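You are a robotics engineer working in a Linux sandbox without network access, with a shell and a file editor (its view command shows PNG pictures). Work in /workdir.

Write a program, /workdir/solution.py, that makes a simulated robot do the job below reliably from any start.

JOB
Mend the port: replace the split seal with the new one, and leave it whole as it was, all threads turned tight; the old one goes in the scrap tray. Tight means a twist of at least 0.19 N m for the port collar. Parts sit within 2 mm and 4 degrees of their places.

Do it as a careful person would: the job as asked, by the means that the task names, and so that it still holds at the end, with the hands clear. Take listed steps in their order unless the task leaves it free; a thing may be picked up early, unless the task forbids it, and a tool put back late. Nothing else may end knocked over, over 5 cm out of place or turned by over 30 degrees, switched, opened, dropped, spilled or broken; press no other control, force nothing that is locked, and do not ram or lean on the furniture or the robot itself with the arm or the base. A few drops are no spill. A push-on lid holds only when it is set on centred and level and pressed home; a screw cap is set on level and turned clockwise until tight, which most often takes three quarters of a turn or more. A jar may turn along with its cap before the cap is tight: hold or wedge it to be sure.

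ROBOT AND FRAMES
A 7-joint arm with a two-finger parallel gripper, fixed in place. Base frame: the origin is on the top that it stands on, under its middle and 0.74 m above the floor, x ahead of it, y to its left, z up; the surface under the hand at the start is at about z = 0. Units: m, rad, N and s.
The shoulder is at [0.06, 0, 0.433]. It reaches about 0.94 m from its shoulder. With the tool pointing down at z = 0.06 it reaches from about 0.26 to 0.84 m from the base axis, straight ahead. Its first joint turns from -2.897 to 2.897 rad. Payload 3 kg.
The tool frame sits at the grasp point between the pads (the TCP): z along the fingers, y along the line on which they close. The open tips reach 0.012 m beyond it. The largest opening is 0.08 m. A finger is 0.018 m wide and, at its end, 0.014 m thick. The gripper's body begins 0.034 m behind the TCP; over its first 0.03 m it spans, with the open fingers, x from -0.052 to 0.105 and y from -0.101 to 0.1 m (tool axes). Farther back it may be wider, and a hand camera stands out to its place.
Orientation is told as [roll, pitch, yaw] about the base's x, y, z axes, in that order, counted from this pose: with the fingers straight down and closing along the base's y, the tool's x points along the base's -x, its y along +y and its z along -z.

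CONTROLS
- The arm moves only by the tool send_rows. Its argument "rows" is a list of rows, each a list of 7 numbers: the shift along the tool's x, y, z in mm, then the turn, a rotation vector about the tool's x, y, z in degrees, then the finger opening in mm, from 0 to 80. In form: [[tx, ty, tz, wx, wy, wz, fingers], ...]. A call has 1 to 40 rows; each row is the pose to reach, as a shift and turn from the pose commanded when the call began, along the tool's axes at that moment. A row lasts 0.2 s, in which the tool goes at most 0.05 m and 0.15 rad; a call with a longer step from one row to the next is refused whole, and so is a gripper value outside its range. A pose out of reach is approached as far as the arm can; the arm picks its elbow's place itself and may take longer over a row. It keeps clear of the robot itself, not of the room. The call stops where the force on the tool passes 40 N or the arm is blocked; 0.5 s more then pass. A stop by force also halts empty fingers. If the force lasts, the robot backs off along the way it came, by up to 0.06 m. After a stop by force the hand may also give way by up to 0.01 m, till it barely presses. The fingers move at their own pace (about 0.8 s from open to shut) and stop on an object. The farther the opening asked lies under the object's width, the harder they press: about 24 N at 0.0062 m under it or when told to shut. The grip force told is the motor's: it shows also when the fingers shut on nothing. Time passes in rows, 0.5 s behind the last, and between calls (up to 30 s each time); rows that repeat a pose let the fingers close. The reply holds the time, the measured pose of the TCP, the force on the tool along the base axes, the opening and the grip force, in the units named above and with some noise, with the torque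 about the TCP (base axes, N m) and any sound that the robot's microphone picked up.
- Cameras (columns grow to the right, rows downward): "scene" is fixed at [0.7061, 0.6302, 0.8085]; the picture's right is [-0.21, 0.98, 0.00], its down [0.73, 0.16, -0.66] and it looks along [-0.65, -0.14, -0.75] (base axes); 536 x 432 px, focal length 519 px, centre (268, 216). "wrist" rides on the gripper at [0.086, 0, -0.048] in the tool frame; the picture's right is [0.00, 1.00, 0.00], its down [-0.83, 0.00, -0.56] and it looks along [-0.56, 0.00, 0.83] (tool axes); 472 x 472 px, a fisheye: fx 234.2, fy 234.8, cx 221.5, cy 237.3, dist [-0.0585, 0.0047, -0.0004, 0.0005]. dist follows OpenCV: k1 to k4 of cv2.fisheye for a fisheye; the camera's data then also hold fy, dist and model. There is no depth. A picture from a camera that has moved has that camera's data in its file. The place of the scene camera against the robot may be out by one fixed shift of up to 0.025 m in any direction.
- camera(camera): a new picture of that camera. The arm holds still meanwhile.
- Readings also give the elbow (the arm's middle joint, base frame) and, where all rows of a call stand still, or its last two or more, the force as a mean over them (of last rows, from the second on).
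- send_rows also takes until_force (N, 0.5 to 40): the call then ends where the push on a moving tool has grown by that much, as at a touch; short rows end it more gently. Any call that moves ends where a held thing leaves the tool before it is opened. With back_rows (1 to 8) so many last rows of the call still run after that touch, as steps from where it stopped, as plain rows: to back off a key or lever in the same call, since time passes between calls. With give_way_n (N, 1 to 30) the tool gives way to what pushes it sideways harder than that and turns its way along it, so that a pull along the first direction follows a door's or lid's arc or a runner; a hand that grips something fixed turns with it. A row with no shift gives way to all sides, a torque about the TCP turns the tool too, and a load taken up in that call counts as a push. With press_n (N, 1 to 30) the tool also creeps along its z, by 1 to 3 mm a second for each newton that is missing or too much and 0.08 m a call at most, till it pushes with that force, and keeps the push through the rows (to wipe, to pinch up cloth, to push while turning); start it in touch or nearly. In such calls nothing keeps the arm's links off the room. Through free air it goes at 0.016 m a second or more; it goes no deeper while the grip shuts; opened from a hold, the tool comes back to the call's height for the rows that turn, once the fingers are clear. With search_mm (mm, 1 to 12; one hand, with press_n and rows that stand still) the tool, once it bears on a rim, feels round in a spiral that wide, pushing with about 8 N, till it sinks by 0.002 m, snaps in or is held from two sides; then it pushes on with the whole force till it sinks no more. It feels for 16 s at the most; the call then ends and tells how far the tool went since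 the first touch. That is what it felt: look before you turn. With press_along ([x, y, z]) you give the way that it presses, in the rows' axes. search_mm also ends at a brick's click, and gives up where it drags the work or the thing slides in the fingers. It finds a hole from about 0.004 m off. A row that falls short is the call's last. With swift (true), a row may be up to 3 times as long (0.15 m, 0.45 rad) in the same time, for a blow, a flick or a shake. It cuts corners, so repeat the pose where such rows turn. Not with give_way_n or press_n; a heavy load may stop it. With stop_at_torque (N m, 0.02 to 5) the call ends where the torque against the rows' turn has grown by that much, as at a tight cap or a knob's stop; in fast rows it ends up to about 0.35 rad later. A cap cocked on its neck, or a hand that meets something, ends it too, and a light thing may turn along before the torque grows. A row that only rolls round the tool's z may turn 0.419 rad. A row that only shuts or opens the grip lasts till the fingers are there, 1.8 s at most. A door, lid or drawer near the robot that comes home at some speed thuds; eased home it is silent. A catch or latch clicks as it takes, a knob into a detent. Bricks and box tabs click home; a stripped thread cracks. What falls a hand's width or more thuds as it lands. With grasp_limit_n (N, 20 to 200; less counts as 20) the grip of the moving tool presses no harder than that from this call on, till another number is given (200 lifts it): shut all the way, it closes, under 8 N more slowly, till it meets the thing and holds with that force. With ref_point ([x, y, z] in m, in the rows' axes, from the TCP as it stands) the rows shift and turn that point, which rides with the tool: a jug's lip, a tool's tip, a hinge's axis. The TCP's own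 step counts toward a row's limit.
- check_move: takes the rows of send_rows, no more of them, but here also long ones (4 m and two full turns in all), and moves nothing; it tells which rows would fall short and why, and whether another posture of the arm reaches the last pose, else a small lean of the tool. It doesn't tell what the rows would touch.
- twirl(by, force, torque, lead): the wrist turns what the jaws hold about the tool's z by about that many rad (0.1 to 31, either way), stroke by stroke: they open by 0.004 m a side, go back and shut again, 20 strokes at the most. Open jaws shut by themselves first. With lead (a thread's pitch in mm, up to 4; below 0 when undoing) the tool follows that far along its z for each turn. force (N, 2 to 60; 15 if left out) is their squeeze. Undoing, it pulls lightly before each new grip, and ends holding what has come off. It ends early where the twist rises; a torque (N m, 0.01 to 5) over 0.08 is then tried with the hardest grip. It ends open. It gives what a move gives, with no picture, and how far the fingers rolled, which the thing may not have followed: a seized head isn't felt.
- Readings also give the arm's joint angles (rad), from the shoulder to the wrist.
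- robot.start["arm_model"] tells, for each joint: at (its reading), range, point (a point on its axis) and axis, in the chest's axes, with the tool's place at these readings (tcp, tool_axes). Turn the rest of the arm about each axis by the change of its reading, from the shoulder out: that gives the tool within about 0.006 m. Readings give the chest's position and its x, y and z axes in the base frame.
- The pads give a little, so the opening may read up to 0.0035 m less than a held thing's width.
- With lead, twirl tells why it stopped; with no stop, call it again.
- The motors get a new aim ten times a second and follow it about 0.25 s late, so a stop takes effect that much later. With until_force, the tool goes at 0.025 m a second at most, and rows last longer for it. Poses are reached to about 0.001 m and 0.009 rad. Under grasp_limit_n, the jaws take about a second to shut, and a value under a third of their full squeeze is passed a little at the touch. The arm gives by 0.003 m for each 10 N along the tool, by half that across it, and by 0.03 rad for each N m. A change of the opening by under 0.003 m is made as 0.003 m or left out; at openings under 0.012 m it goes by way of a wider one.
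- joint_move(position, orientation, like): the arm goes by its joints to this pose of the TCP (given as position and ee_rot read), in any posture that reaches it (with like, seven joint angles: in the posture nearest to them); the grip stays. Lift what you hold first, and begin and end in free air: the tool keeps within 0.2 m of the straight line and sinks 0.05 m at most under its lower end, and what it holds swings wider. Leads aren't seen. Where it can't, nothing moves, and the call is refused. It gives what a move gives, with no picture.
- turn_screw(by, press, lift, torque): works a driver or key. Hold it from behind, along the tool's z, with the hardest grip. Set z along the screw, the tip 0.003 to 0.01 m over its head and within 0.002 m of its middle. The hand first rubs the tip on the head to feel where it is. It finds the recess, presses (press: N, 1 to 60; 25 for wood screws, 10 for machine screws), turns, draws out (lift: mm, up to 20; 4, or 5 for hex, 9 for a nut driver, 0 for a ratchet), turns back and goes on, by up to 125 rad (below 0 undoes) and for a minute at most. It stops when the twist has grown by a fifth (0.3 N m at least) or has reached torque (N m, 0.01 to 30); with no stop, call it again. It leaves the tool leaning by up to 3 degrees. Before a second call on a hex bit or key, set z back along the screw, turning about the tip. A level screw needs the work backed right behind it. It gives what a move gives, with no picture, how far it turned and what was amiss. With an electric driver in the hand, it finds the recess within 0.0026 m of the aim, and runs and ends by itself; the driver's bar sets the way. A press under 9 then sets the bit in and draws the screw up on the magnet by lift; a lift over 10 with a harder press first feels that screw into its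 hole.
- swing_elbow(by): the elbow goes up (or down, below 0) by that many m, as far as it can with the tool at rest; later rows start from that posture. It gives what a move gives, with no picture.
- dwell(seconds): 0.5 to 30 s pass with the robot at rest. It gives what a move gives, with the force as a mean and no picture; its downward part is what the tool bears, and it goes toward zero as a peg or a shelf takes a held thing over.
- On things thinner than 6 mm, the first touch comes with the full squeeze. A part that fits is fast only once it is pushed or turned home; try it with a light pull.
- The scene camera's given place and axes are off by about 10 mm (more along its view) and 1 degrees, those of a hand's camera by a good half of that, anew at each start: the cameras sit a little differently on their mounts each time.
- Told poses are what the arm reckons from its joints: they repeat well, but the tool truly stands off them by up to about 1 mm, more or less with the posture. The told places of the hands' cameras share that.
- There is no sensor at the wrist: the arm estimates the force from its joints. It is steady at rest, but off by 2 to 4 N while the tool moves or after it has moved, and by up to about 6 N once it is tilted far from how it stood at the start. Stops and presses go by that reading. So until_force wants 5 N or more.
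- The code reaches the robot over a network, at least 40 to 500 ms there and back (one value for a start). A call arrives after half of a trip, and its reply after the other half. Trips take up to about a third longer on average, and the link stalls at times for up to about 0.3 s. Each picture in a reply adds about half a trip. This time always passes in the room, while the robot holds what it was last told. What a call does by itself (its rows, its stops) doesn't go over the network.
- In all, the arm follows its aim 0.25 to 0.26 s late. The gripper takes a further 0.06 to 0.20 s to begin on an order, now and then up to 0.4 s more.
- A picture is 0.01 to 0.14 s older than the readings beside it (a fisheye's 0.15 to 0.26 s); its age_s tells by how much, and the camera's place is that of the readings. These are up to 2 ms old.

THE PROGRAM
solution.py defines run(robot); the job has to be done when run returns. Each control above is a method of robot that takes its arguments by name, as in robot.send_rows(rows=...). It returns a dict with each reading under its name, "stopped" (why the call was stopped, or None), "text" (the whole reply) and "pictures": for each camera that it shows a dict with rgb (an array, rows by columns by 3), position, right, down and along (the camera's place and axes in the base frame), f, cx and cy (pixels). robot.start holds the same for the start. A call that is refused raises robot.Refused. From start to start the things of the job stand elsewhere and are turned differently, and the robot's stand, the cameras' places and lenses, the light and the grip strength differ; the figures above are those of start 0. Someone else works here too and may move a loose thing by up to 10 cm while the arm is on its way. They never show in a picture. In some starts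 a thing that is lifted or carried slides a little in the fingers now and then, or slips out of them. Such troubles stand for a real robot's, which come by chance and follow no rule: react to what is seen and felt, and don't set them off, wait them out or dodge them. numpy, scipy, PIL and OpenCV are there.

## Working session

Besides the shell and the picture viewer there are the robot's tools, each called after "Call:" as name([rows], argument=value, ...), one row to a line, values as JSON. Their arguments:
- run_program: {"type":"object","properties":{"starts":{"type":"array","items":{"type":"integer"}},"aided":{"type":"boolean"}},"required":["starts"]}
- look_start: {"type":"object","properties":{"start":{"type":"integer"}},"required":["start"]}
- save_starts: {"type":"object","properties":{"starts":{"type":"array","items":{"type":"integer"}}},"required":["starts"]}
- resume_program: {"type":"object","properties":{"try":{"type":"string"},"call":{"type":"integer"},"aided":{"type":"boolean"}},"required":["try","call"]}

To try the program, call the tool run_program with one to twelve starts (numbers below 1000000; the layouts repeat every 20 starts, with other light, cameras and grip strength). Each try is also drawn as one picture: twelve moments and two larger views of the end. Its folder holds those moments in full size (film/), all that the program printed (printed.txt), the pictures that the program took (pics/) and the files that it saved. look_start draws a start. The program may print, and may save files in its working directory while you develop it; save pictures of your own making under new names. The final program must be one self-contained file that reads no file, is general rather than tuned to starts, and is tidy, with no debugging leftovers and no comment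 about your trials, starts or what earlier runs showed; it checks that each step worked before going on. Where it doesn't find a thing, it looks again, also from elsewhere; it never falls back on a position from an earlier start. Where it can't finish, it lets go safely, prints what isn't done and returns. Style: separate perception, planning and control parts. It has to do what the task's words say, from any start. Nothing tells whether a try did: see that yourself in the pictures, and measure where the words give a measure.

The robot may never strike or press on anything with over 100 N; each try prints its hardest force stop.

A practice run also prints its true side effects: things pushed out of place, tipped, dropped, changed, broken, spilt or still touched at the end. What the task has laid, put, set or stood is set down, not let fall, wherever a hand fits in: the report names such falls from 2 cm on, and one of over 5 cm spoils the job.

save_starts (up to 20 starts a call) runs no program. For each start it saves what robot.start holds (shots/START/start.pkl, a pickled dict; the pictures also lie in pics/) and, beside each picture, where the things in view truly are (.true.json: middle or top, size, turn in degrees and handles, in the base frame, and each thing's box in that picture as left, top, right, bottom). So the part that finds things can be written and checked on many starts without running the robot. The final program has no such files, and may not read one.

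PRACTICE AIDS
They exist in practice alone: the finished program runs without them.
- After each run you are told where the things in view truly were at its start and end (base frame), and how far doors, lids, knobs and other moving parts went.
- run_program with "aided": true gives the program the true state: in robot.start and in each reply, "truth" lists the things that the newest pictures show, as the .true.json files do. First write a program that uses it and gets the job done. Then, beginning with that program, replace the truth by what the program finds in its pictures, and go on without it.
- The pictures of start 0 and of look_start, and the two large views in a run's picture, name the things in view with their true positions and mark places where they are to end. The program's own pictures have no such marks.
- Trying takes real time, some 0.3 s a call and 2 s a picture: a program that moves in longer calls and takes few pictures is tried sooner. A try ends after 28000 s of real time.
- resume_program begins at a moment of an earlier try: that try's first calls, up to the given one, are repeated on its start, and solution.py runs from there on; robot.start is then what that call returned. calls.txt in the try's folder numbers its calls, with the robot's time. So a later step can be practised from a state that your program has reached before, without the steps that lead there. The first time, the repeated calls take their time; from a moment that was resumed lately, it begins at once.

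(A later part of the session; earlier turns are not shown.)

View /workdir/dev/m_wrist0.png

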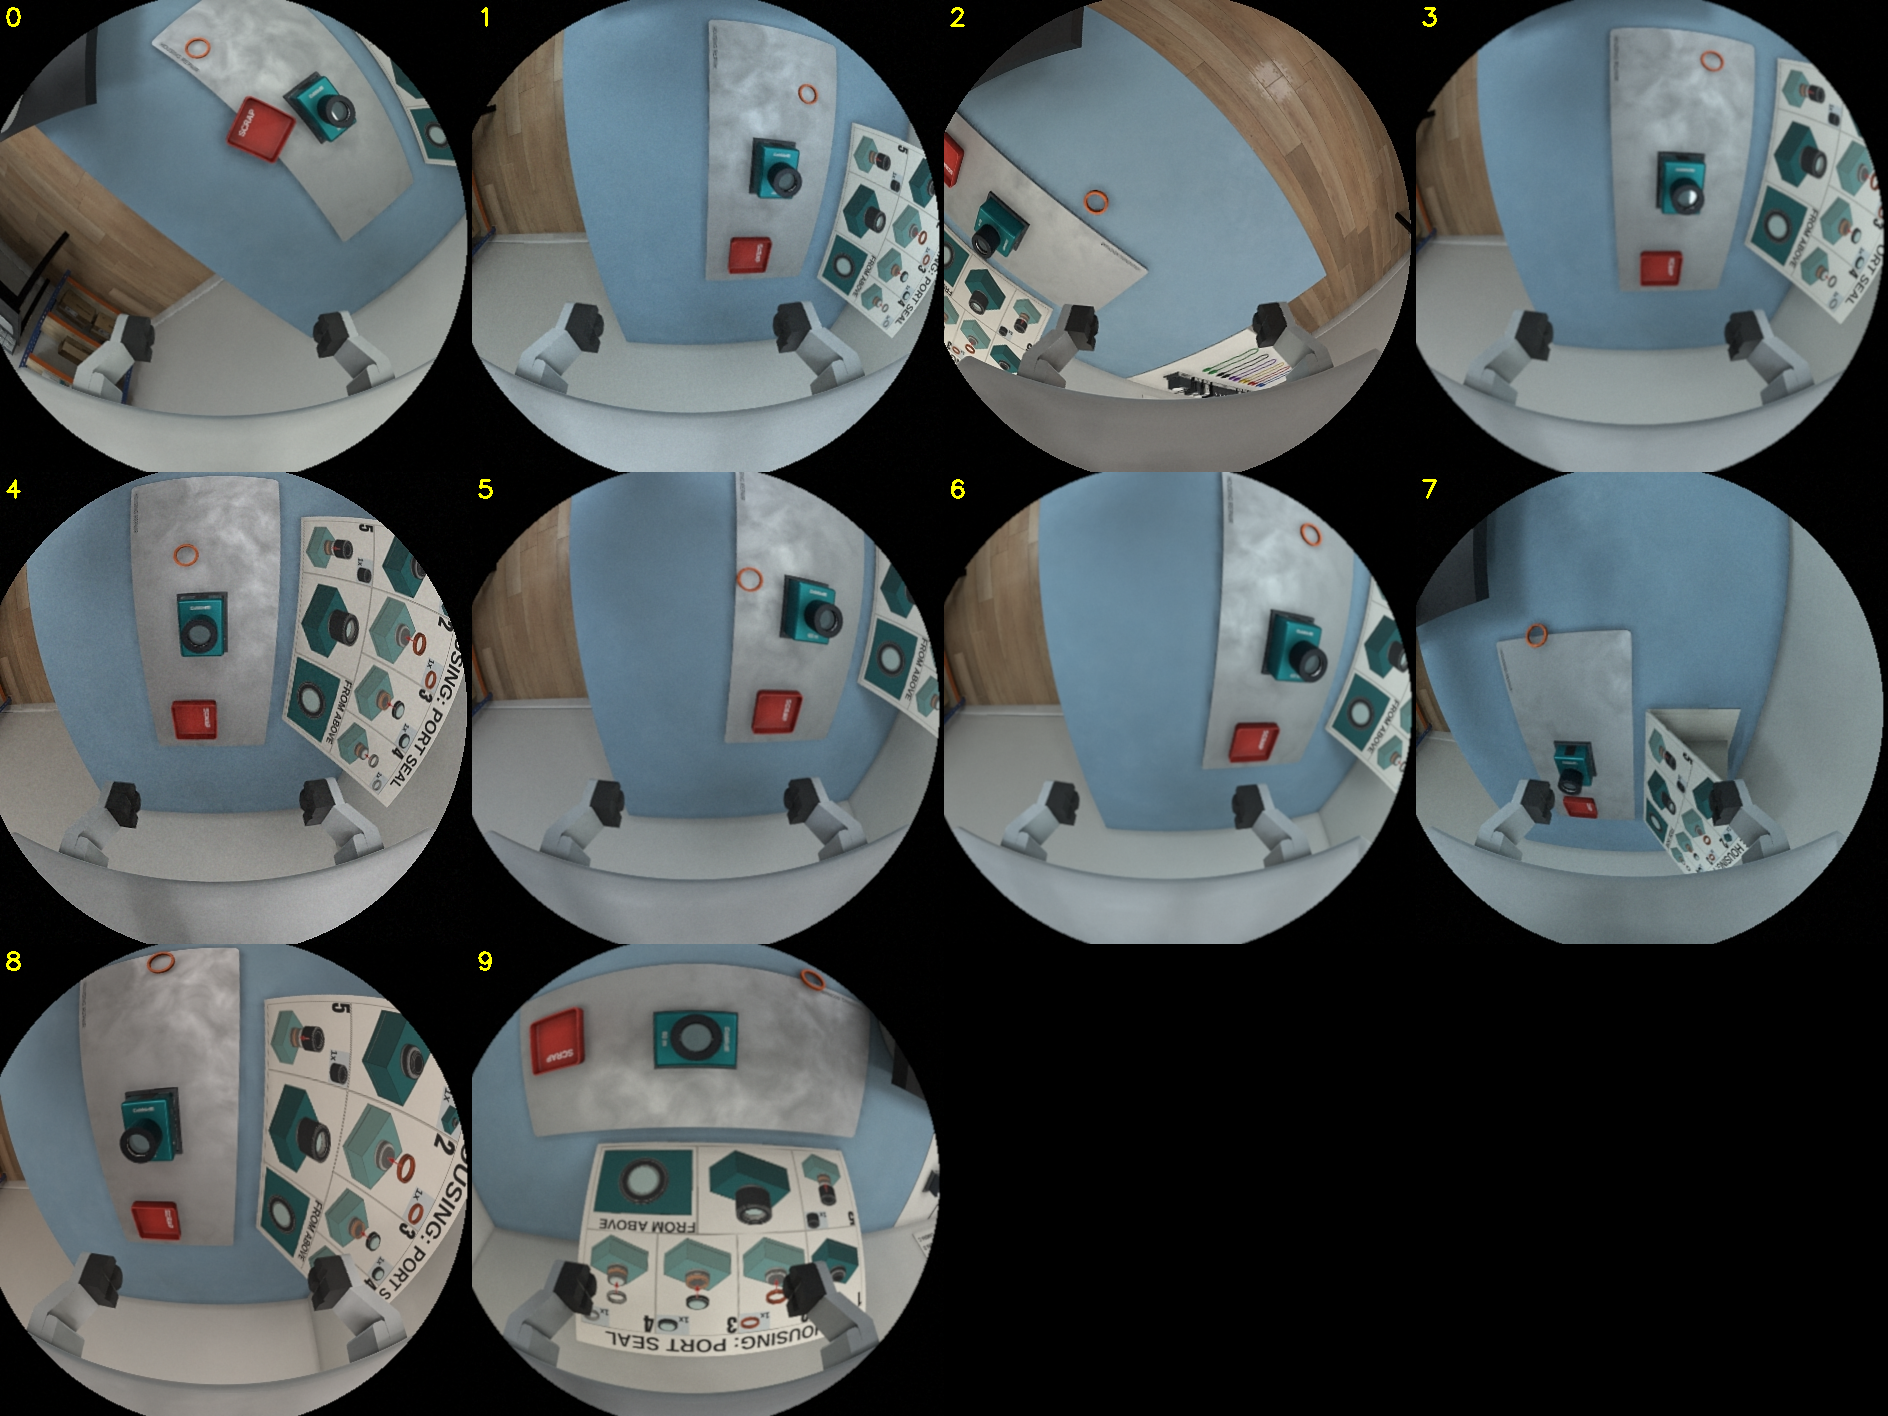

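```bash
cd /workdir; python3 -c "
import pickle, cv2, numpy as np
s=pickle.load(open('shots/4/start.pkl','rb'))
im=s['pictures']['scene']['rgb'][:,:,::-1]
cv2.imwrite('dev/z.png',cv2.resize(im[0:310,220:536],None,fx=4,fy=4,interpolation=cv2.INTER_CUBIC))
for i in range(20):
    s=pickle.load(open(f'shots/{i}/start.pkl','rb'))
    w=s['pictures']['wrist']; sc=s['pictures']['scene']
    print(i, np.round(w['position']-np.array(s['position']),4), w['along'], w['right'], w['f'], w['fy'], w['cx'], w['cy'], w['dist'], w['rgb'].shape, sc['f'], sc['rgb'].shape, sc.get('dist'))
"
```

```text
0 [-0.0854  0.      0.0479] [ 5.622e-01  3.000e-04 -8.270e-01] [-5.e-04  1.e+00  1.e-04] 234.2 234.8 221.5 237.3 [-0.0585  0.0047 -0.0004  0.0005] (472, 472, 3) 518.9 (432, 536, 3) None
1 [-0.0861  0.0006  0.0481] [ 5.627e-01 -4.000e-04 -8.267e-01] [2.1e-03 1.0e+00 9.0e-04] 234.2 234.8 221.5 237.3 [-0.0585  0.0047 -0.0004  0.0005] (472, 472, 3) 502.5 (432, 536, 3) None
2 [-0.0865  0.      0.048 ] [ 0.5617 -0.0014 -0.8273] [ 0.0011  1.     -0.001 ] 234.2 234.8 221.5 237.3 [-0.0585  0.0047 -0.0004  0.0005] (472, 472, 3) 423.2 (432, 536, 3) None
3 [-0.0864  0.      0.048 ] [ 5.627e-01 -3.000e-04 -8.267e-01] [1.4e-03 1.0e+00 5.0e-04] 234.2 234.8 221.5 237.3 [-0.0585  0.0047 -0.0004  0.0005] (472, 472, 3) 574.5 (432, 536, 3) None
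4 [-0.0857  0.0003  0.0478] [ 0.5617  0.0019 -0.8273] [-0.0011  1.      0.0016] 234.2 234.8 221.5 237.3 [-0.0585  0.0047 -0.0004  0.0005] (472, 472, 3) 593.5 (432, 536, 3) None
5 [-0.0854  0.0003  0.0479] [ 0.5607  0.     -0.8281] [-1.1e-03  1.0e+00 -8.0e-04] 234.2 234.8 221.5 237.3 [-0.0585  0.0047 -0.0004  0.0005] (472, 472, 3) 593.5 (432, 536, 3) None
6 [-0.0862  0.0003  0.0479] [ 0.5607 -0.0012 -0.8281] [ 1.e-03  1.e+00 -8.e-04] 234.2 234.8 221.5 237.3 [-0.0585  0.0047 -0.0004  0.0005] (472, 472, 3) 466.1 (432, 536, 3) None
7 [-0.0854 -0.0007  0.0476] [ 0.5629  0.002  -0.8265] [-3.1e-03  1.0e+00  3.0e-04] 234.2 234.8 221.5 237.3 [-0.0585  0.0047 -0.0004  0.0005] (472, 472, 3) 420.8 (432, 536, 3) None
8 [-0.0864 -0.0001  0.048 ] [ 0.561  -0.0014 -0.8279] [ 1.8e-03  1.0e+00 -4.0e-04] 234.2 234.8 221.5 237.3 [-0.0585  0.0047 -0.0004  0.0005] (472, 472, 3) 528.3 (432, 536, 3) None
9 [-0.0856  0.0009  0.0478] [ 5.629e-01 -5.000e-04 -8.265e-01] [-4.e-04  1.e+00 -8.e-04] 234.2 234.8 221.5 237.3 [-0.0585  0.0047 -0.0004  0.0005] (472, 472, 3) 528.4 (432, 536, 3) None
10 [-0.0856  0.      0.0467] [ 5.618e-01  7.000e-04 -8.272e-01] [-7.e-04  1.e+00  4.e-04] 234.2 234.8 221.5 237.3 [-0.0585  0.0047 -0.0004  0.0005] (472, 472, 3) 481.3 (432, 536, 3) None
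11 [-0.0854  0.0001  0.0478] [ 0.5616  0.001  -0.8274] [0.0024 1.     0.0028] 234.2 234.8 221.5 237.3 [-0.0585  0.0047 -0.0004  0.0005] (472, 472, 3) 566.5 (432, 536, 3) None
12 [-0.0854  0.0004  0.048 ] [ 5.615e-01 -1.000e-04 -8.275e-01] [-1.e-04  1.e+00 -2.e-04] 234.2 234.8 221.5 237.3 [-0.0585  0.0047 -0.0004  0.0005] (472, 472, 3) 488.0 (432, 536, 3) None
13 [-0.0853  0.0001  0.0476] [ 0.5616 -0.0009 -0.8274] [ 1.e-03  1.e+00 -3.e-04] 234.2 234.8 221.5 237.3 [-0.0585  0.0047 -0.0004  0.0005] (472, 472, 3) 593.5 (432, 536, 3) None
14 [-0.0859 -0.0003  0.0478] [ 0.5616 -0.0024 -0.8274] [ 0.0023  1.     -0.0014] 234.2 234.8 221.5 237.3 [-0.0585  0.0047 -0.0004  0.0005] (472, 472, 3) 593.5 (432, 536, 3) None
15 [-0.0857  0.0002  0.0478] [ 0.5643  0.0016 -0.8256] [-0.0013  1.      0.001 ] 234.2 234.8 221.5 237.3 [-0.0585  0.0047 -0.0004  0.0005] (472, 472, 3) 477.8 (432, 536, 3) None
16 [-0.0862  0.0003  0.0481] [ 5.618e-01  4.000e-04 -8.273e-01] [-1.2e-03  1.0e+00 -3.0e-04] 234.2 234.8 221.5 237.3 [-0.0585  0.0047 -0.0004  0.0005] (472, 472, 3) 469.5 (432, 536, 3) None
17 [-0.0859 -0.0006  0.0479] [ 0.5626  0.0009 -0.8267] [-1.3e-03  1.0e+00  1.0e-04] 234.2 234.8 221.5 237.3 [-0.0585  0.0047 -0.0004  0.0005] (472, 472, 3) 555.2 (432, 536, 3) None
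18 [-0.0863  0.0006  0.0481] [ 0.5618  0.0019 -0.8273] [1.0e-04 1.0e+00 2.4e-03] 234.2 234.8 221.5 237.3 [-0.0585  0.0047 -0.0004  0.0005] (472, 472, 3) 593.5 (432, 536, 3) None
19 [-0.0863  0.0002  0.0475] [ 0.5645 -0.002  -0.8254] [0.0051 1.     0.001 ] 234.2 234.8 221.5 237.3 [-0.0585  0.0047 -0.0004  0.0005] (472, 472, 3) 593.5 (432, 536, 3) None
```

View /workdir/dev/z.png

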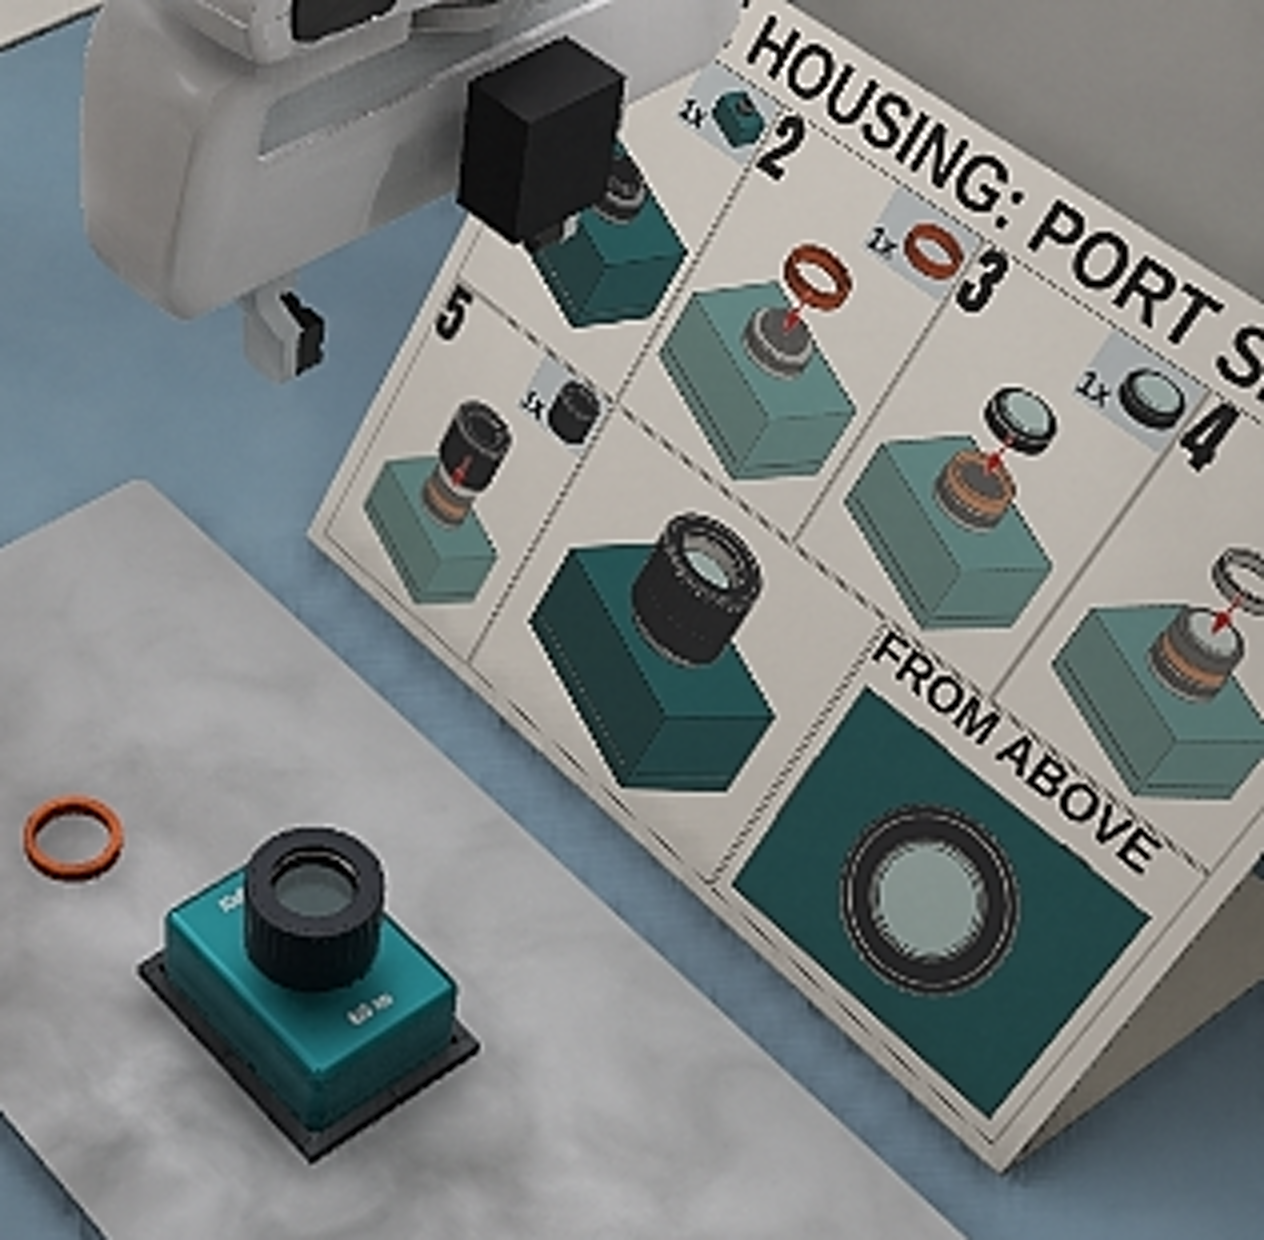

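```bash
cd /workdir; cat > dev/base.py <<'E'
import numpy as np, pickle, os, time
from scipy.spatial.transform import Rotation as Rot
R0=np.diag([-1.,1.,-1.])
def rot_of(rpy): return Rot.from_euler('xyz',rpy).as_matrix()@R0
def down(yaw): return rot_of([0,0,yaw])
class Arm:
    def __init__(s,robot):
        s.r=robot; s.last=robot.start; s.gap=80.; s.log=[]
        s.gap=round(robot.start['finger_gap']*1000)
        s.T={}
        s.note(robot.start,'start')
    def note(s,r,tag=''):
        if 'position' in r: s.last=r
        for t in r.get('truth',[]) if isinstance(r.get('truth',[]),list) else r['truth']['things']:
            if 'centre' in t: s.T[t['name']]=t
        s.log.append((tag,r))
        print('%-10s t=%.1f p=%s r=%s F=%s M=%s gap=%.4f gf=%.1f stop=%s pics=%s'%(tag,r['time_s'],r.get('position'),r.get('ee_rot'),r.get('contact_force'),r.get('moment'),r.get('finger_gap',0),r.get('grip_force',0),r['stopped'],list(r.get('pictures',{}))))
        ex=[l for l in r['text'].split('\n') if l.split(':')[0] not in ('time_s','position','ee_rot','contact_force','moment','finger_gap','grip_force','joint angles','elbow','chest position','chest axes')]
        if ex: print('     |',' | '.join(ex)[:600])
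        return r
    @property
    def p(s): return np.array(s.last['position'])
    @property
    def R(s): return rot_of(s.last['ee_rot'])
    def move(s,p,R=None,gap=None,step=0.04,astep=0.14,hold=0,tag='move',**kw):
        if gap is not None: s.gap=gap
        Rc=s.R
        d=Rc.T@(np.array(p)-s.p)
        w=np.zeros(3) if R is None else Rot.from_matrix(Rc.T@R).as_rotvec()
        n=int(max(1,np.ceil(np.linalg.norm(d)/step),np.ceil(np.linalg.norm(w)/astep)))
        rows=[[*(d*1000*k/n),*(np.degrees(w)*k/n),s.gap] for k in range(1,n+1)]
        rows+=[rows[-1]]*hold
        return s.note(s.r.send_rows(rows=[[float(x) for x in r] for r in rows],**kw),tag)
    def grip(s,gap,n=1,**kw):
        s.gap=gap
        return s.note(s.r.send_rows(rows=[[0,0,0,0,0,0,gap]]*n,**kw),'grip')
    def look(s,cam='wrist',tag='look'):
        return s.note(s.r.camera(camera=cam),tag)
    def save(s,name='log.pkl'):
        pickle.dump(s.log,open(name,'wb'))
E
cat > dev/e1.py <<'E'
def run(robot):
    print(os.getcwd(), [m for m in dir(robot) if not m.startswith('_')])
    print(type(robot.start.get('truth')), list(robot.start))
    a=Arm(robot)
    try:
        c=np.array(a.T['port collar']['centre']); c[2]=0
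        a.move(c+[0,0,0.25],down(0)); a.look(); a.look(); a.look('scene')
        for yaw in [0,1.2,2.4,-1.2]:
            a.move(c+[0,0,0.125],down(yaw)); a.look()
        a.move(c+[0,0,0.125],down(0)); a.move(c+[0,0,0.125],down(0)); a.look()
        a.move(c+[0,0,0.085],down(0),step=0.01); a.look()
        a.grip(0,grasp_limit_n=30); a.look()
        a.note(robot.twirl(by=-12,force=30,lead=-2),'twirl'); a.look(); a.look('scene')
    finally:
        a.save()
E
cat dev/base.py dev/e1.py > solution.py
```

```text
(no output)
```

Call:
run_program(starts=[4], aided=true)

```text
start 4: the program crashed; ended at 2 s after 2 calls; force stops 0; side effects: none; picture: runs/002_start4/film.png
truly, at the start (base frame, m): new seal middle [0.397, 0.166, 0.012], turned 123.0 degrees; port window middle [0.52, 0.19, 0.076], turned 0.0 degrees; silver pressure ring middle [0.52, 0.19, 0.085], turned 0.0 degrees; port collar middle [0.52, 0.19, 0.076], turned 0.0 degrees; scrap tray top [0.72, 0.165, 0.012], turned 0.0 degrees; teal dive housing middle [0.52, 0.19, 0.039], turned 0.0 degrees; housing repair board middle [0.52, 0.195, 0.008], turned 0.0 degrees; housing port leaflet middle [0.523, 0.451, 0.133], turned -1.0 degrees; scrap tray middle [0.72, 0.165, 0.019], turned 0.0 degrees
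truly, at the end (base frame, m): new seal middle [0.397, 0.166, 0.012], turned 123.0 degrees; port window middle [0.52, 0.19, 0.076], turned 0.0 degrees; silver pressure ring middle [0.52, 0.19, 0.085], turned 0.0 degrees; port collar middle [0.52, 0.19, 0.076], turned 0.0 degrees; scrap tray top [0.72, 0.165, 0.012], turned 0.0 degrees; teal dive housing middle [0.52, 0.19, 0.039], turned 0.0 degrees; housing repair board middle [0.52, 0.195, 0.008], turned 0.0 degrees; housing port leaflet middle [0.523, 0.451, 0.133], turned -1.0 degrees; scrap tray middle [0.72, 0.165, 0.019], turned 0.0 degrees
/workdir/runs/002_start4 ['Refused', 'start']
<class 'list'> ['stopped', 'text', 'time_s', 'position', 'ee_rot', 'contact_force', 'moment', 'finger_gap', 'grip_force', 'joint angles', 'elbow', 'chest position', 'chest axes', 'truth', 'pictures', 'arm_model']
start      t=0.0 p=[0.5161, 0.2167, 0.3522] r=[0.0, 0.0, 0.0] F=[0.0, 0.0, 0.0] M=[0.0, 0.0, 0.0] gap=0.0800 gf=0.0 stop=None pics=['scene', 'wrist']
move       t=1.5 p=[0.5199, 0.19, 0.25] r=[0.0, 0.0, 0.0] F=[1.0, 1.1, 1.8] M=[-0.19, 0.06, 0.11] gap=0.0800 gf=0.0 stop=None pics=[]
     | joints allow a turn about the tool's z of: [1.745, -4.189]
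Traceback (most recent call last):
  File "solution.py", line 47, in run
    a.move(c+[0,0,0.25],down(0)); a.look(); a.look(); a.look('scene')
                                  ~~~~~~^^
  File "solution.py", line 38, in look
    return s.note(s.r.camera(camera=cam),tag)
           ~~~~~~^^^^^^^^^^^^^^^^^^^^^^^^^^^^
  File "solution.py", line 17, in note
    print('%-10s t=%.1f p=%s r=%s F=%s M=%s gap=%.4f gf=%.1f stop=%s pics=%s'%(tag,r['time_s'],r.get('position'),r.get('ee_rot'),r.get('contact_force'),r.get('moment'),r.get('finger_gap',0),r.get('grip_force',0),r['stopped'],list(r.get('pictures',{}))))
                                                                                   ~^^^^^^^^^^
KeyError: 'time_s'
```

```bash
cd /workdir; python3 - <<'E'
s=open('dev/base.py').read()
s=s.replace("""        print('%-10s t=""","""        if 'position' not in r:
            print(tag,'pic',len([1 for t,x in s.log if x.get('pictures')])-1, [k for k in r if k not in('stopped','text','pictures','truth')] or ''); return r
        print('%-10s t=""")
s=s.replace("'chest axes')]","'chest axes',\"joints allow a turn about the tool's z of\")]")
open('dev/base.py','w').write(s)
E
cat dev/base.py dev/e1.py > solution.py
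```

```text
(no output)
```

Call:
run_program(starts=[4], aided=true)

```text
start 4: the program ran to its end; ended at 30 s after 22 calls; force stops 0; side effects: none; picture: runs/003_start4/film.png
truly, at the start (base frame, m): new seal middle [0.397, 0.166, 0.012], turned 123.0 degrees; port window middle [0.52, 0.19, 0.076], turned 0.0 degrees; silver pressure ring middle [0.52, 0.19, 0.085], turned 0.0 degrees; port collar middle [0.52, 0.19, 0.076], turned 0.0 degrees; scrap tray top [0.72, 0.165, 0.012], turned 0.0 degrees; teal dive housing middle [0.52, 0.19, 0.039], turned 0.0 degrees; housing repair board middle [0.52, 0.195, 0.008], turned 0.0 degrees; housing port leaflet middle [0.523, 0.451, 0.133], turned -1.0 degrees; scrap tray middle [0.72, 0.165, 0.019], turned 0.0 degrees
truly, at the end (base frame, m): new seal middle [0.397, 0.166, 0.012], turned 123.0 degrees; port window middle [0.52, 0.19, 0.076], turned 0.0 degrees; silver pressure ring middle [0.52, 0.19, 0.085], turned 0.0 degrees; port collar middle [0.52, 0.19, 0.076], turned 0.0 degrees; split seal middle [0.52, 0.19, 0.068], turned 0.0 degrees; scrap tray top [0.72, 0.165, 0.012], turned 0.0 degrees; teal dive housing middle [0.52, 0.19, 0.039], turned 0.0 degrees; housing repair board middle [0.52, 0.195, 0.008], turned 0.0 degrees; scrap tray middle [0.72, 0.165, 0.019], turned 0.0 degrees; housing port leaflet middle [0.523, 0.451, 0.133], turned -1.0 degrees
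=[0.0, 0.0, 0.0] gap=0.0800 gf=0.0 stop=None pics=['scene', 'wrist']
move       t=1.4 p=[0.52, 0.1892, 0.2499] r=[0.0, 0.0, 0.0] F=[1.6, 1.5, 1.3] M=[-0.28, 0.18, 0.08] gap=0.0800 gf=0.0 stop=None pics=[]
look pic 1 ['taken']
look pic 2 ['taken']
look pic 3 ['taken']
move       t=4.8 p=[0.5204, 0.191, 0.1253] r=[0.0, 0.0, 0.0] F=[1.8, 0.7, 0.8] M=[-0.05, 0.18, 0.06] gap=0.0800 gf=0.1 stop=None pics=[]
look pic 4 ['taken']
move       t=8.2 p=[0.5193, 0.1898, 0.125] r=[0.0, 0.003, 1.206] F=[1.9, 0.2, 0.9] M=[0.02, 0.17, -0.13] gap=0.0800 gf=0.0 stop=None pics=[]
look pic 5 ['taken']
move       t=11.6 p=[0.5207, 0.1898, 0.125] r=[-0.003, 0.0, 2.395] F=[1.4, -0.4, -1.0] M=[0.02, 0.13, -0.03] gap=0.0800 gf=0.2 stop=None pics=[]
look pic 6 ['taken']
move       t=17.2 p=[0.52, 0.19, 0.1248] r=[0.0, 0.0, -1.375] F=[0.2, 1.8, -0.3] M=[-0.35, 0.07, -0.15] gap=0.0800 gf=0.1 stop=None pics=[]
     | out of reach, approached as far as the arm can: row 20 (row 20: joint 7 at its end (1 is at the shoulder); short by 0.0 m and 0.175 rad)
look pic 7 ['taken']
move       t=19.1 p=[0.52, 0.1902, 0.1247] r=[0.0, 0.0, -1.375] F=[0.2, 1.8, -0.2] M=[-0.35, 0.08, -0.14] gap=0.0800 gf=0.1 stop=None pics=[]
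     | out of reach, approached as far as the arm can: row 1 (row 1: joint 7 at its end (1 is at the shoulder); short by 0.0 m and 0.14 rad)
move       t=20.2 p=[0.52, 0.1902, 0.1247] r=[0.0, 0.0, -1.375] F=[0.3, 1.8, -0.3] M=[-0.35, 0.08, -0.14] gap=0.0800 gf=0.0 stop=None pics=[]
     | out of reach, approached as far as the arm can: row 1 (row 1: joint 7 at its end (1 is at the shoulder); short by 0.0 m and 0.14 rad)
look pic 8 ['taken']
move       t=21.9 p=[0.52, 0.1902, 0.1247] r=[0.0, 0.0, -1.375] F=[0.2, 1.8, -0.3] M=[-0.35, 0.08, -0.14] gap=0.0800 gf=0.2 stop=None pics=[]
     | out of reach, approached as far as the arm can: row 1 (row 1: joint 7 at its end (1 is at the shoulder); short by 0.004 m and 0.14 rad)
look pic 9 ['taken']
grip       t=25.9 p=[0.52, 0.1901, 0.1244] r=[0.0, -0.002, -1.375] F=[0.2, 1.8, -0.3] M=[-0.35, 0.07, -0.14] gap=0.0000 gf=24.3 stop=None pics=[]
     | mean force: [0.19, 1.8, -0.25]
look pic 10 ['taken']
twirl      t=28.9 p=[0.52, 0.1901, 0.1244] r=[0.0, -0.002, -1.375] F=[0.2, 1.8, -0.3] M=[-0.36, 0.07, -0.14] gap=0.0000 gf=23.5 stop=the jaws are shut, and hold nothing pics=[]
     | mean force: [0.17, 1.81, -0.28] | fingers rolled: 0.0 | strokes: 0 | stopped: the jaws are shut, and hold nothing
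look pic 11 ['taken']
look pic 12 ['taken']
```

```bash
cd /workdir; ls runs/003_start4 runs/003_start4/pics; cat runs/003_start4/calls.txt | cut -c1-200 | head -8; cat > dev/show.py <<'E'
import sys, cv2, numpy as np, glob
# usage: show.py run idx,idx,... [scale] [crop x0,y0,x1,y1] [cols]
run=sys.argv[1]; idx=sys.argv[2].split(','); sc=float(sys.argv[3]) if len(sys.argv)>3 else 1
crop=[int(v) for v in sys.argv[4].split(',')] if len(sys.argv)>4 and sys.argv[4]!='-' else None
cols=int(sys.argv[5]) if len(sys.argv)>5 else 3
d=glob.glob(f'runs/{run}*')[0]
ims=[]
for i in idx:
    f=sorted(glob.glob(f'{d}/pics/{int(i):03d}_*.png'))[-1]
    im=cv2.imread(f)
    if im.shape[:2]!=(472,472):
        im=cv2.resize(im,(472,380)); im=np.vstack([im,np.zeros((92,472,3),np.uint8)])
    if crop: im=im[crop[1]:crop[3],crop[0]:crop[2]]
    im=cv2.resize(im,None,fx=sc,fy=sc,interpolation=cv2.INTER_CUBIC if sc>1 else cv2.INTER_AREA)
    cv2.putText(im,str(i),(5,20),0,0.7,(0,255,255),2)
    ims.append(im)
while len(ims)%cols and len(ims)>cols: ims.append(np.zeros_like(ims[0]))
cv2.imwrite('dev/v.png',np.vstack([np.hstack(ims[r:r+cols]) for r in range(0,len(ims),cols)]))
E
python3 dev/show.py 003 1,4,5,6,7,10; cat runs/003_start4/pics/00[12]_wrist.json; python3 -c "
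import pickle
L=pickle.load(open('runs/003_start4/log.pkl','rb'))
print({k:v for k,v in L[2][1].items() if k not in ('pictures','truth')})
print({k:v for k,v in L[1][1].items() if k not in ('pictures','truth')})
"
```

```text
runs/003_start4:
calls.txt
film
film.png
log.pkl
pics
printed.txt
solution.py

runs/003_start4/pics:
000_scene.json
000_scene.png
000_wrist.json
000_wrist.png
002_wrist.json
002_wrist.png
003_wrist.json
003_wrist.png
004_scene.json
004_scene.png
006_wrist.json
006_wrist.png
009_wrist.json
009_wrist.png
011_wrist.json
011_wrist.png
014_wrist.json
014_wrist.png
017_wrist.json
017_wrist.png
019_wrist.json
019_wrist.png
022_wrist.json
022_wrist.png
025_wrist.json
025_wrist.png
026_scene.json
026_scene.png
1 1.4 s send_rows
2 1.9 s camera
3 2.4 s camera
4 3.0 s camera
5 4.8 s send_rows
6 5.3 s camera
7 8.2 s send_rows
8 8.7 s camera
{"position": [0.4341, 0.19, 0.298], "right": [-0.0015, 1.0, 0.0015], "down": [0.8272, 0.0004, 0.5619], "along": [0.5619, 0.002, -0.8272], "f": 234.2, "cx": 221.5, "cy": 237.3, "fy": 234.8, "dist": [-0.0585, 0.0047, -0.0004, 0.0005], "model": "fisheye", "age_s": 0.234}{'stopped': None, 'text': 'taken', 'taken': ''}
{'stopped': None, 'text': "time_s: 1.4\nposition: [0.52, 0.1892, 0.2499]\nee_rot: [0.0, 0.0, 0.0]\ncontact_force: [1.6, 1.5, 1.3]\nmoment: [-0.28, 0.18, 0.08]\nfinger_gap: 0.08\ngrip_force: 0.0\njoint angles: [0.384, 0.154, 0.007, 2.407, 0.0, 0.581, 0.389]\nelbow: [0.18, 0.049, 0.7329]\njoints allow a turn about the tool's z of: [1.745, -4.189]\nchest position: [0.0001, -0.0, 0.4331]\nchest axes: [[1.0, 0.0, 0.0], [0.0, 1.0, 0.0], [0.0, 0.0, 1.0]]", 'time_s': 1.4, 'position': [0.52, 0.1892, 0.2499], 'ee_rot': [0.0, 0.0, 0.0], 'contact_force': [1.6, 1.5, 1.3], 'moment': [-0.28, 0.18, 0.08], 'finger_gap': 0.08, 'grip_force':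 0.0, 'joint angles': [0.384, 0.154, 0.007, 2.407, 0.0, 0.581, 0.389], 'elbow': [0.18, 0.049, 0.7329], "joints allow a turn about the tool's z of": [1.745, -4.189], 'chest position': [0.0001, -0.0, 0.4331], 'chest axes': [[1.0, 0.0, 0.0], [0.0, 1.0, 0.0], [0.0, 0.0, 1.0]]}Traceback (most recent call last):
  File "/workdir/dev/show.py", line 9, in <module>
    f=sorted(glob.glob(f'{d}/pics/{int(i):03d}_*.png'))[-1]
      ~~~~~~~~~~~~~~~~~~~~~~~~~~~~~~~~~~~~~~~~~~~~~~~~~^^^^
IndexError: list index out of range
```

View /workdir/dev/v.png

```text
The path /workdir/dev/v.png does not exist. Please provide a valid path.
```

```bash
cd /workdir; python3 - <<'E'
s=open('dev/show.py').read()
s=s.replace("f=sorted(glob.glob(f'{d}/pics/{int(i):03d}_*.png'))[-1]","f=sorted(glob.glob(f'{d}/pics/*.png'),key=lambda n:(int(n.split('/')[-1].split('_')[0]),n))[int(i)+1]")
open('dev/show.py','w').write(s)
E
python3 dev/show.py 003 1,4,5,6,7,10; df -h /workdir | tail -1
```

```text
/dev/vda        252G  1.4G   80G   2% /
```

View /workdir/dev/v.png

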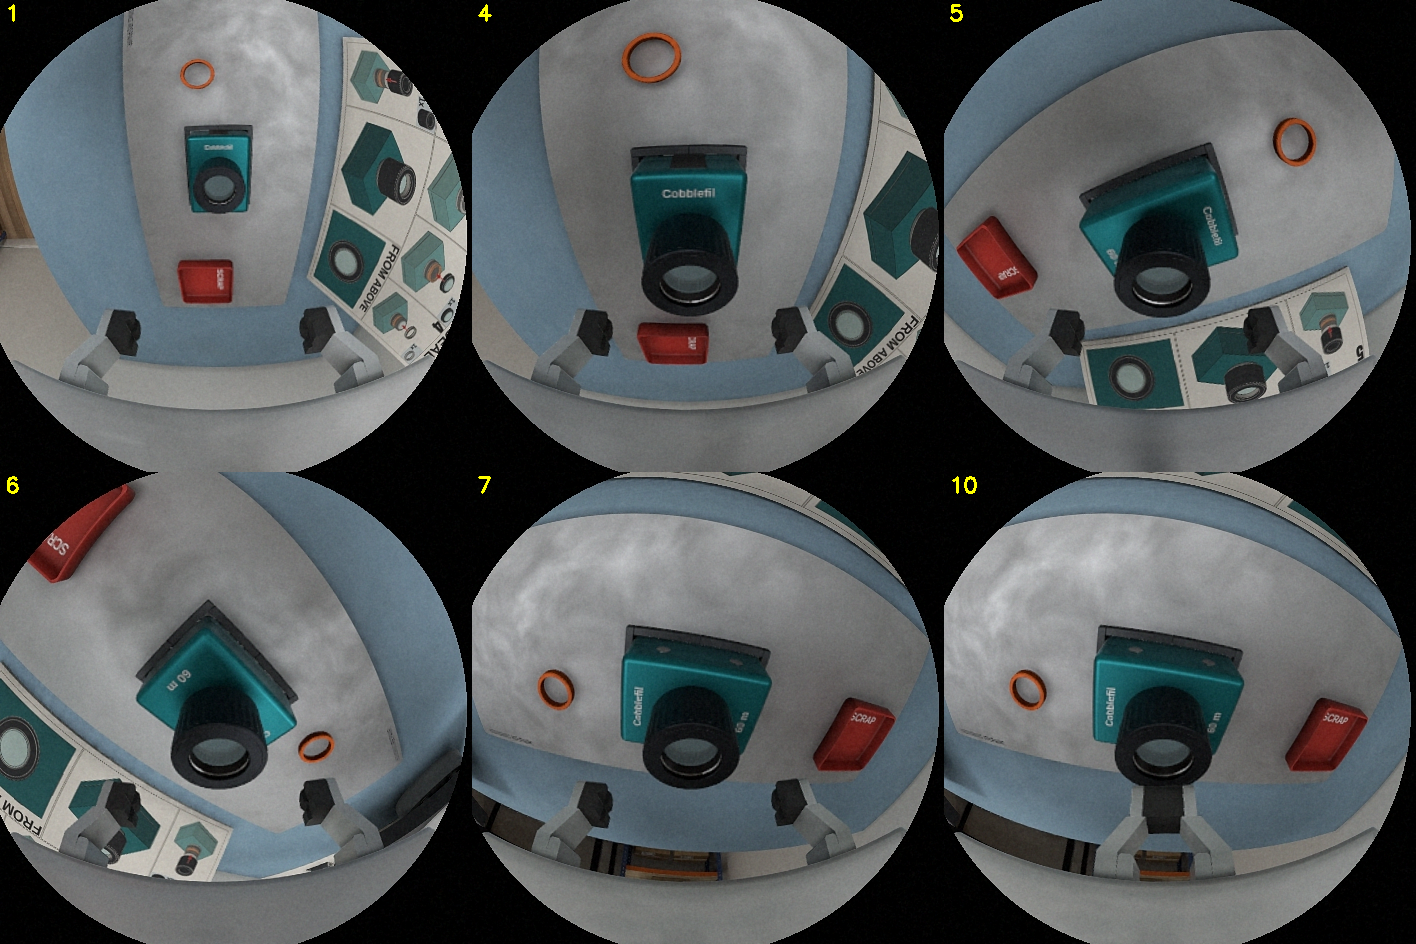

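```bash
cd /workdir; cat > dev/e2.py <<'E'
def run(robot):
    a=Arm(robot)
    try:
        c=np.array(a.T['port collar']['centre']); c[2]=0
        a.move(c+[0,0,0.125],down(0)); a.look(); a.note(robot.dwell(seconds=0.5),'dwell'); a.look()
        a.move(c+[0,0,0.085],down(0),step=0.01); a.look()
        a.grip(0,grasp_limit_n=30); a.look()
        a.note(robot.twirl(by=-15,force=30,lead=-2),'twirl'); a.look(); a.look('scene')
    finally:
        a.save()
E
cat dev/base.py dev/e2.py > solution.py
```

```text
(no output)
```

Call:
run_program(starts=[4], aided=true)

```text
start 4: the program ran to its end; ended at 73 s after 11 calls; force stops 0; side effects: none; picture: runs/004_start4/film.png
truly, at the start (base frame, m): new seal middle [0.397, 0.166, 0.012], turned 123.0 degrees; port window middle [0.52, 0.19, 0.076], turned 0.0 degrees; silver pressure ring middle [0.52, 0.19, 0.085], turned 0.0 degrees; port collar middle [0.52, 0.19, 0.076], turned 0.0 degrees; scrap tray top [0.72, 0.165, 0.012], turned 0.0 degrees; teal dive housing middle [0.52, 0.19, 0.039], turned 0.0 degrees; housing repair board middle [0.52, 0.195, 0.008], turned 0.0 degrees; housing port leaflet middle [0.523, 0.451, 0.133], turned -1.0 degrees; scrap tray middle [0.72, 0.165, 0.019], turned 0.0 degrees
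truly, at the end (base frame, m): new seal middle [0.397, 0.166, 0.012], turned 123.0 degrees; port window middle [0.52, 0.19, 0.076], turned 1.0 degrees; silver pressure ring middle [0.519, 0.19, 0.085], turned 1.0 degrees; port collar middle [0.52, 0.19, 0.079], turned 81.0 degrees; scrap tray top [0.72, 0.165, 0.012], turned 0.0 degrees; teal dive housing middle [0.52, 0.19, 0.039], turned 1.0 degrees; housing repair board middle [0.52, 0.195, 0.008], turned 0.0 degrees; scrap tray middle [0.72, 0.165, 0.019], turned 0.0 degrees; housing port leaflet middle [0.523, 0.451, 0.133], turned -1.0 degrees
start      t=0.0 p=[0.5161, 0.2167, 0.3522] r=[0.0, 0.0, 0.0] F=[0.0, 0.0, 0.0] M=[0.0, 0.0, 0.0] gap=0.0800 gf=0.0 stop=None pics=['scene', 'wrist']
move       t=2.0 p=[0.5204, 0.1897, 0.1255] r=[0.0, 0.0, 0.0] F=[1.5, 0.9, -0.3] M=[-0.06, 0.07, 0.05] gap=0.0800 gf=0.0 stop=None pics=[]
look pic 1 ['taken']
dwell      t=3.9 p=[0.52, 0.1899, 0.1256] r=[0.0, 0.0, 0.0] F=[1.8, 0.6, -0.3] M=[-0.06, 0.08, 0.07] gap=0.0800 gf=0.1 stop=None pics=[]
     | mean force: [1.76, 0.56, -0.31]
look pic 2 ['taken']
move       t=6.6 p=[0.5202, 0.1901, 0.0841] r=[0.0, 0.0, 0.0] F=[0.3, 0.1, 1.0] M=[0.01, 0.06, 0.1] gap=0.0800 gf=0.1 stop=None pics=[]
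look pic 3 ['taken']
grip       t=9.7 p=[0.5202, 0.1901, 0.0843] r=[0.0, 0.0, 0.0] F=[0.1, 0.1, 1.1] M=[0.02, 0.06, 0.1] gap=0.0509 gf=26.3 stop=None pics=[]
     | mean force: [0.23, 0.07, 1.01]
look pic 4 ['taken']
twirl      t=72.1 p=[0.5197, 0.1897, 0.088] r=[0.002, -0.007, -1.738] F=[1.2, 1.3, -1.2] M=[-0.23, 0.13, -0.08] gap=0.0649 gf=0.0 stop=None pics=[]
     | mean force: [1.23, 1.27, -1.2] | fingers rolled: -13.98 | strokes: 6
look pic 5 ['taken']
look pic 6 ['taken']
```

```bash
cd /workdir; cat runs/004_start4/calls.txt; python3 - <<'E'
s=open('dev/base.py').read()
s=s.replace("gf=%.1f stop=%s pics=%s'","gf=%.1f stop=%s q7=%s'").replace("list(r.get('pictures',{}))))","r['joint angles'][6]))")
s=s.replace("s.gap=round(robot.start['finger_gap']*1000)","s.gap=round(robot.start.get('finger_gap',0.08)*1000)")
s=s.replace("    def save(","""    def tr(s,*names):
        for n in names:
            t=s.T.get(n)
            if t: print('     T',n,t['centre'],t['yaw'],t['tilt'],t['foot_top_z'])
    def save(""")
open('dev/base.py','w').write(s)
E
cat > dev/e3.py <<'E'
def run(robot):
    a=Arm(robot)
    try:
        a.look(); a.tr('port collar','teal dive housing')
        a.grip(0,grasp_limit_n=30)
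        p=a.p
        for k in range(1,4):
            a.move(p+[0,0,0.001*k],hold=2); a.look(); a.tr('port collar','teal dive housing')
        a.move(p,hold=2)
        a.note(robot.twirl(by=-15,force=30,lead=-1.5),'twirl'); a.look(); a.tr('port collar','teal dive housing');a.look('scene')
    finally:
        a.save()
E
cat dev/base.py dev/e3.py > solution.py
```

```text
1 2.0 s send_rows
2 2.4 s camera
3 3.9 s dwell
4 4.3 s camera
5 6.6 s send_rows
6 6.9 s camera
7 9.7 s send_rows
8 10.1 s camera
9 72.1 s twirl
10 72.5 s camera
11 73.0 s camera
```

Call:
resume_program(try="004_start4", call=9, aided=true)

```text
start 4: the program ran to its end; ended at 147 s after 12 calls; force stops 0; side effects: none; picture: runs/005_start4/film.png
truly, at the start (base frame, m): new seal middle [0.397, 0.166, 0.012], turned 123.0 degrees; port window middle [0.52, 0.19, 0.076], turned 0.0 degrees; silver pressure ring middle [0.52, 0.19, 0.085], turned 0.0 degrees; port collar middle [0.52, 0.19, 0.076], turned 0.0 degrees; scrap tray top [0.72, 0.165, 0.012], turned 0.0 degrees; teal dive housing middle [0.52, 0.19, 0.039], turned 0.0 degrees; housing repair board middle [0.52, 0.195, 0.008], turned 0.0 degrees; housing port leaflet middle [0.523, 0.451, 0.133], turned -1.0 degrees; scrap tray middle [0.72, 0.165, 0.019], turned 0.0 degrees
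truly, at the end (base frame, m): new seal middle [0.397, 0.166, 0.012], turned 123.0 degrees; port window middle [0.521, 0.19, 0.076], turned 0.0 degrees; silver pressure ring middle [0.521, 0.19, 0.085], turned 1.0 degrees; port collar middle [0.521, 0.19, 0.08], turned 80.0 degrees; scrap tray top [0.72, 0.165, 0.012], turned 0.0 degrees; teal dive housing middle [0.521, 0.19, 0.039], turned 0.0 degrees; housing repair board middle [0.52, 0.195, 0.008], turned 0.0 degrees; scrap tray middle [0.72, 0.165, 0.019], turned 0.0 degrees; housing port leaflet middle [0.523, 0.451, 0.133], turned -1.0 degrees
start      t=72.1 p=[0.5198, 0.1896, 0.0881] r=[0.002, -0.007, -1.738] F=[1.2, 1.3, -1.2] M=[-0.23, 0.13, -0.08] gap=0.0649 gf=0.0 stop=None q7=-3.374
     | mean force: [1.23, 1.27, -1.2] | fingers rolled: -13.98 | strokes: 6
look pic 0 ['taken']
     T port collar [0.52, 0.19, 0.079] 81.0 0 [0.061, 0.096]
     T teal dive housing [0.52, 0.19, 0.039] 1.0 0 [0.008, 0.069]
grip       t=74.8 p=[0.5198, 0.1896, 0.088] r=[0.002, -0.007, -1.738] F=[1.2, 1.4, -1.0] M=[-0.23, 0.12, -0.08] gap=0.0509 gf=26.5 stop=None q7=-3.374
     | mean force: [1.15, 1.32, -1.12]
move       t=77.1 p=[0.5197, 0.1895, 0.0883] r=[0.002, -0.007, -1.74] F=[1.0, 1.5, -3.1] M=[-0.15, 0.04, -0.12] gap=0.0509 gf=26.6 stop=None q7=-3.374
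     | mean force: [1.39, 1.59, -1.7]
look pic 1 ['taken']
     T port collar [0.52, 0.19, 0.079] 81.0 0 [0.062, 0.097]
     T teal dive housing [0.52, 0.19, 0.039] 1.0 0 [0.008, 0.069]
move       t=79.1 p=[0.5197, 0.1897, 0.0898] r=[0.002, -0.007, -1.738] F=[0.2, 0.5, -2.0] M=[-0.07, -0.08, -0.09] gap=0.0509 gf=26.6 stop=None q7=-3.377
     | mean force: [0.19, 0.48, -2.0]
look pic 2 ['taken']
     T port collar [0.52, 0.19, 0.081] 81.0 0 [0.063, 0.098]
     T teal dive housing [0.52, 0.19, 0.04] 1.0 0 [0.01, 0.071]
move       t=81.3 p=[0.5198, 0.1897, 0.0912] r=[0.002, -0.007, -1.738] F=[0.5, 1.1, -5.5] M=[-0.05, -0.02, -0.12] gap=0.0509 gf=26.2 stop=None q7=-3.379
     | mean force: [0.56, 1.03, -5.52]
look pic 3 ['taken']
     T port collar [0.52, 0.19, 0.082] 81.0 0 [0.065, 0.1]
     T teal dive housing [0.52, 0.19, 0.042] 1.0 0 [0.011, 0.072]
move       t=83.4 p=[0.5198, 0.1895, 0.0887] r=[0.002, -0.007, -1.738] F=[1.0, -0.2, -6.2] M=[-0.03, 0.06, -0.03] gap=0.0509 gf=26.6 stop=None q7=-3.375
     | mean force: [0.96, -0.08, -6.27]
twirl      t=145.9 p=[0.5195, 0.1911, 0.0902] r=[0.0, 0.016, 2.555] F=[0.4, -0.2, 0.4] M=[-0.15, 0.0, 0.07] gap=0.0648 gf=0.1 stop=it turns too hard, or the strokes slip, at about 1.45 N m q7=-1.56
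     | mean force: [0.18, -0.27, 0.21] | fingers rolled: -6.545 | strokes: 6 | stopped: it turns too hard, or the strokes slip, at about 1.45 N m
look pic 4 ['taken']
     T port collar [0.521, 0.19, 0.08] 80.0 0 [0.063, 0.098]
     T teal dive housing [0.521, 0.19, 0.039] 0.0 0 [0.008, 0.069]
look pic 5 ['taken']
```

```bash
cd /workdir; python3 - <<'E'
import pickle,cv2,numpy as np
L=pickle.load(open('runs/004_start4/log.pkl','rb'))+pickle.load(open('runs/005_start4/log.pkl','rb'))
P=[r['pictures']['wrist']['rgb'][:,:,::-1] for t,r in L if 'wrist' in r.get('pictures',{})]
print(len(P))
ims=[cv2.resize(P[i][130:420,80:370],None,fx=2,fy=2,interpolation=cv2.INTER_CUBIC) for i in (3,4,len(P)-1)]
im=np.hstack(ims); im=(255*(im/255)**0.7).astype(np.uint8)
cv2.imwrite('dev/v.png',im)
E
ls runs/005_start4/film; tail -3 runs/005_start4/printed.txt
```

```text
11
00_0s.png
01_7s.png
02_7s.png
03_72s.png
04_77s.png
05_77s.png
06_83s.png
07_83s.png
08_146s.png
09_147s.png
10_147s.png
11_147s.png
     T port collar [0.521, 0.19, 0.08] 80.0 0 [0.063, 0.098]
     T teal dive housing [0.521, 0.19, 0.039] 0.0 0 [0.008, 0.069]
look pic 5 ['taken']
```

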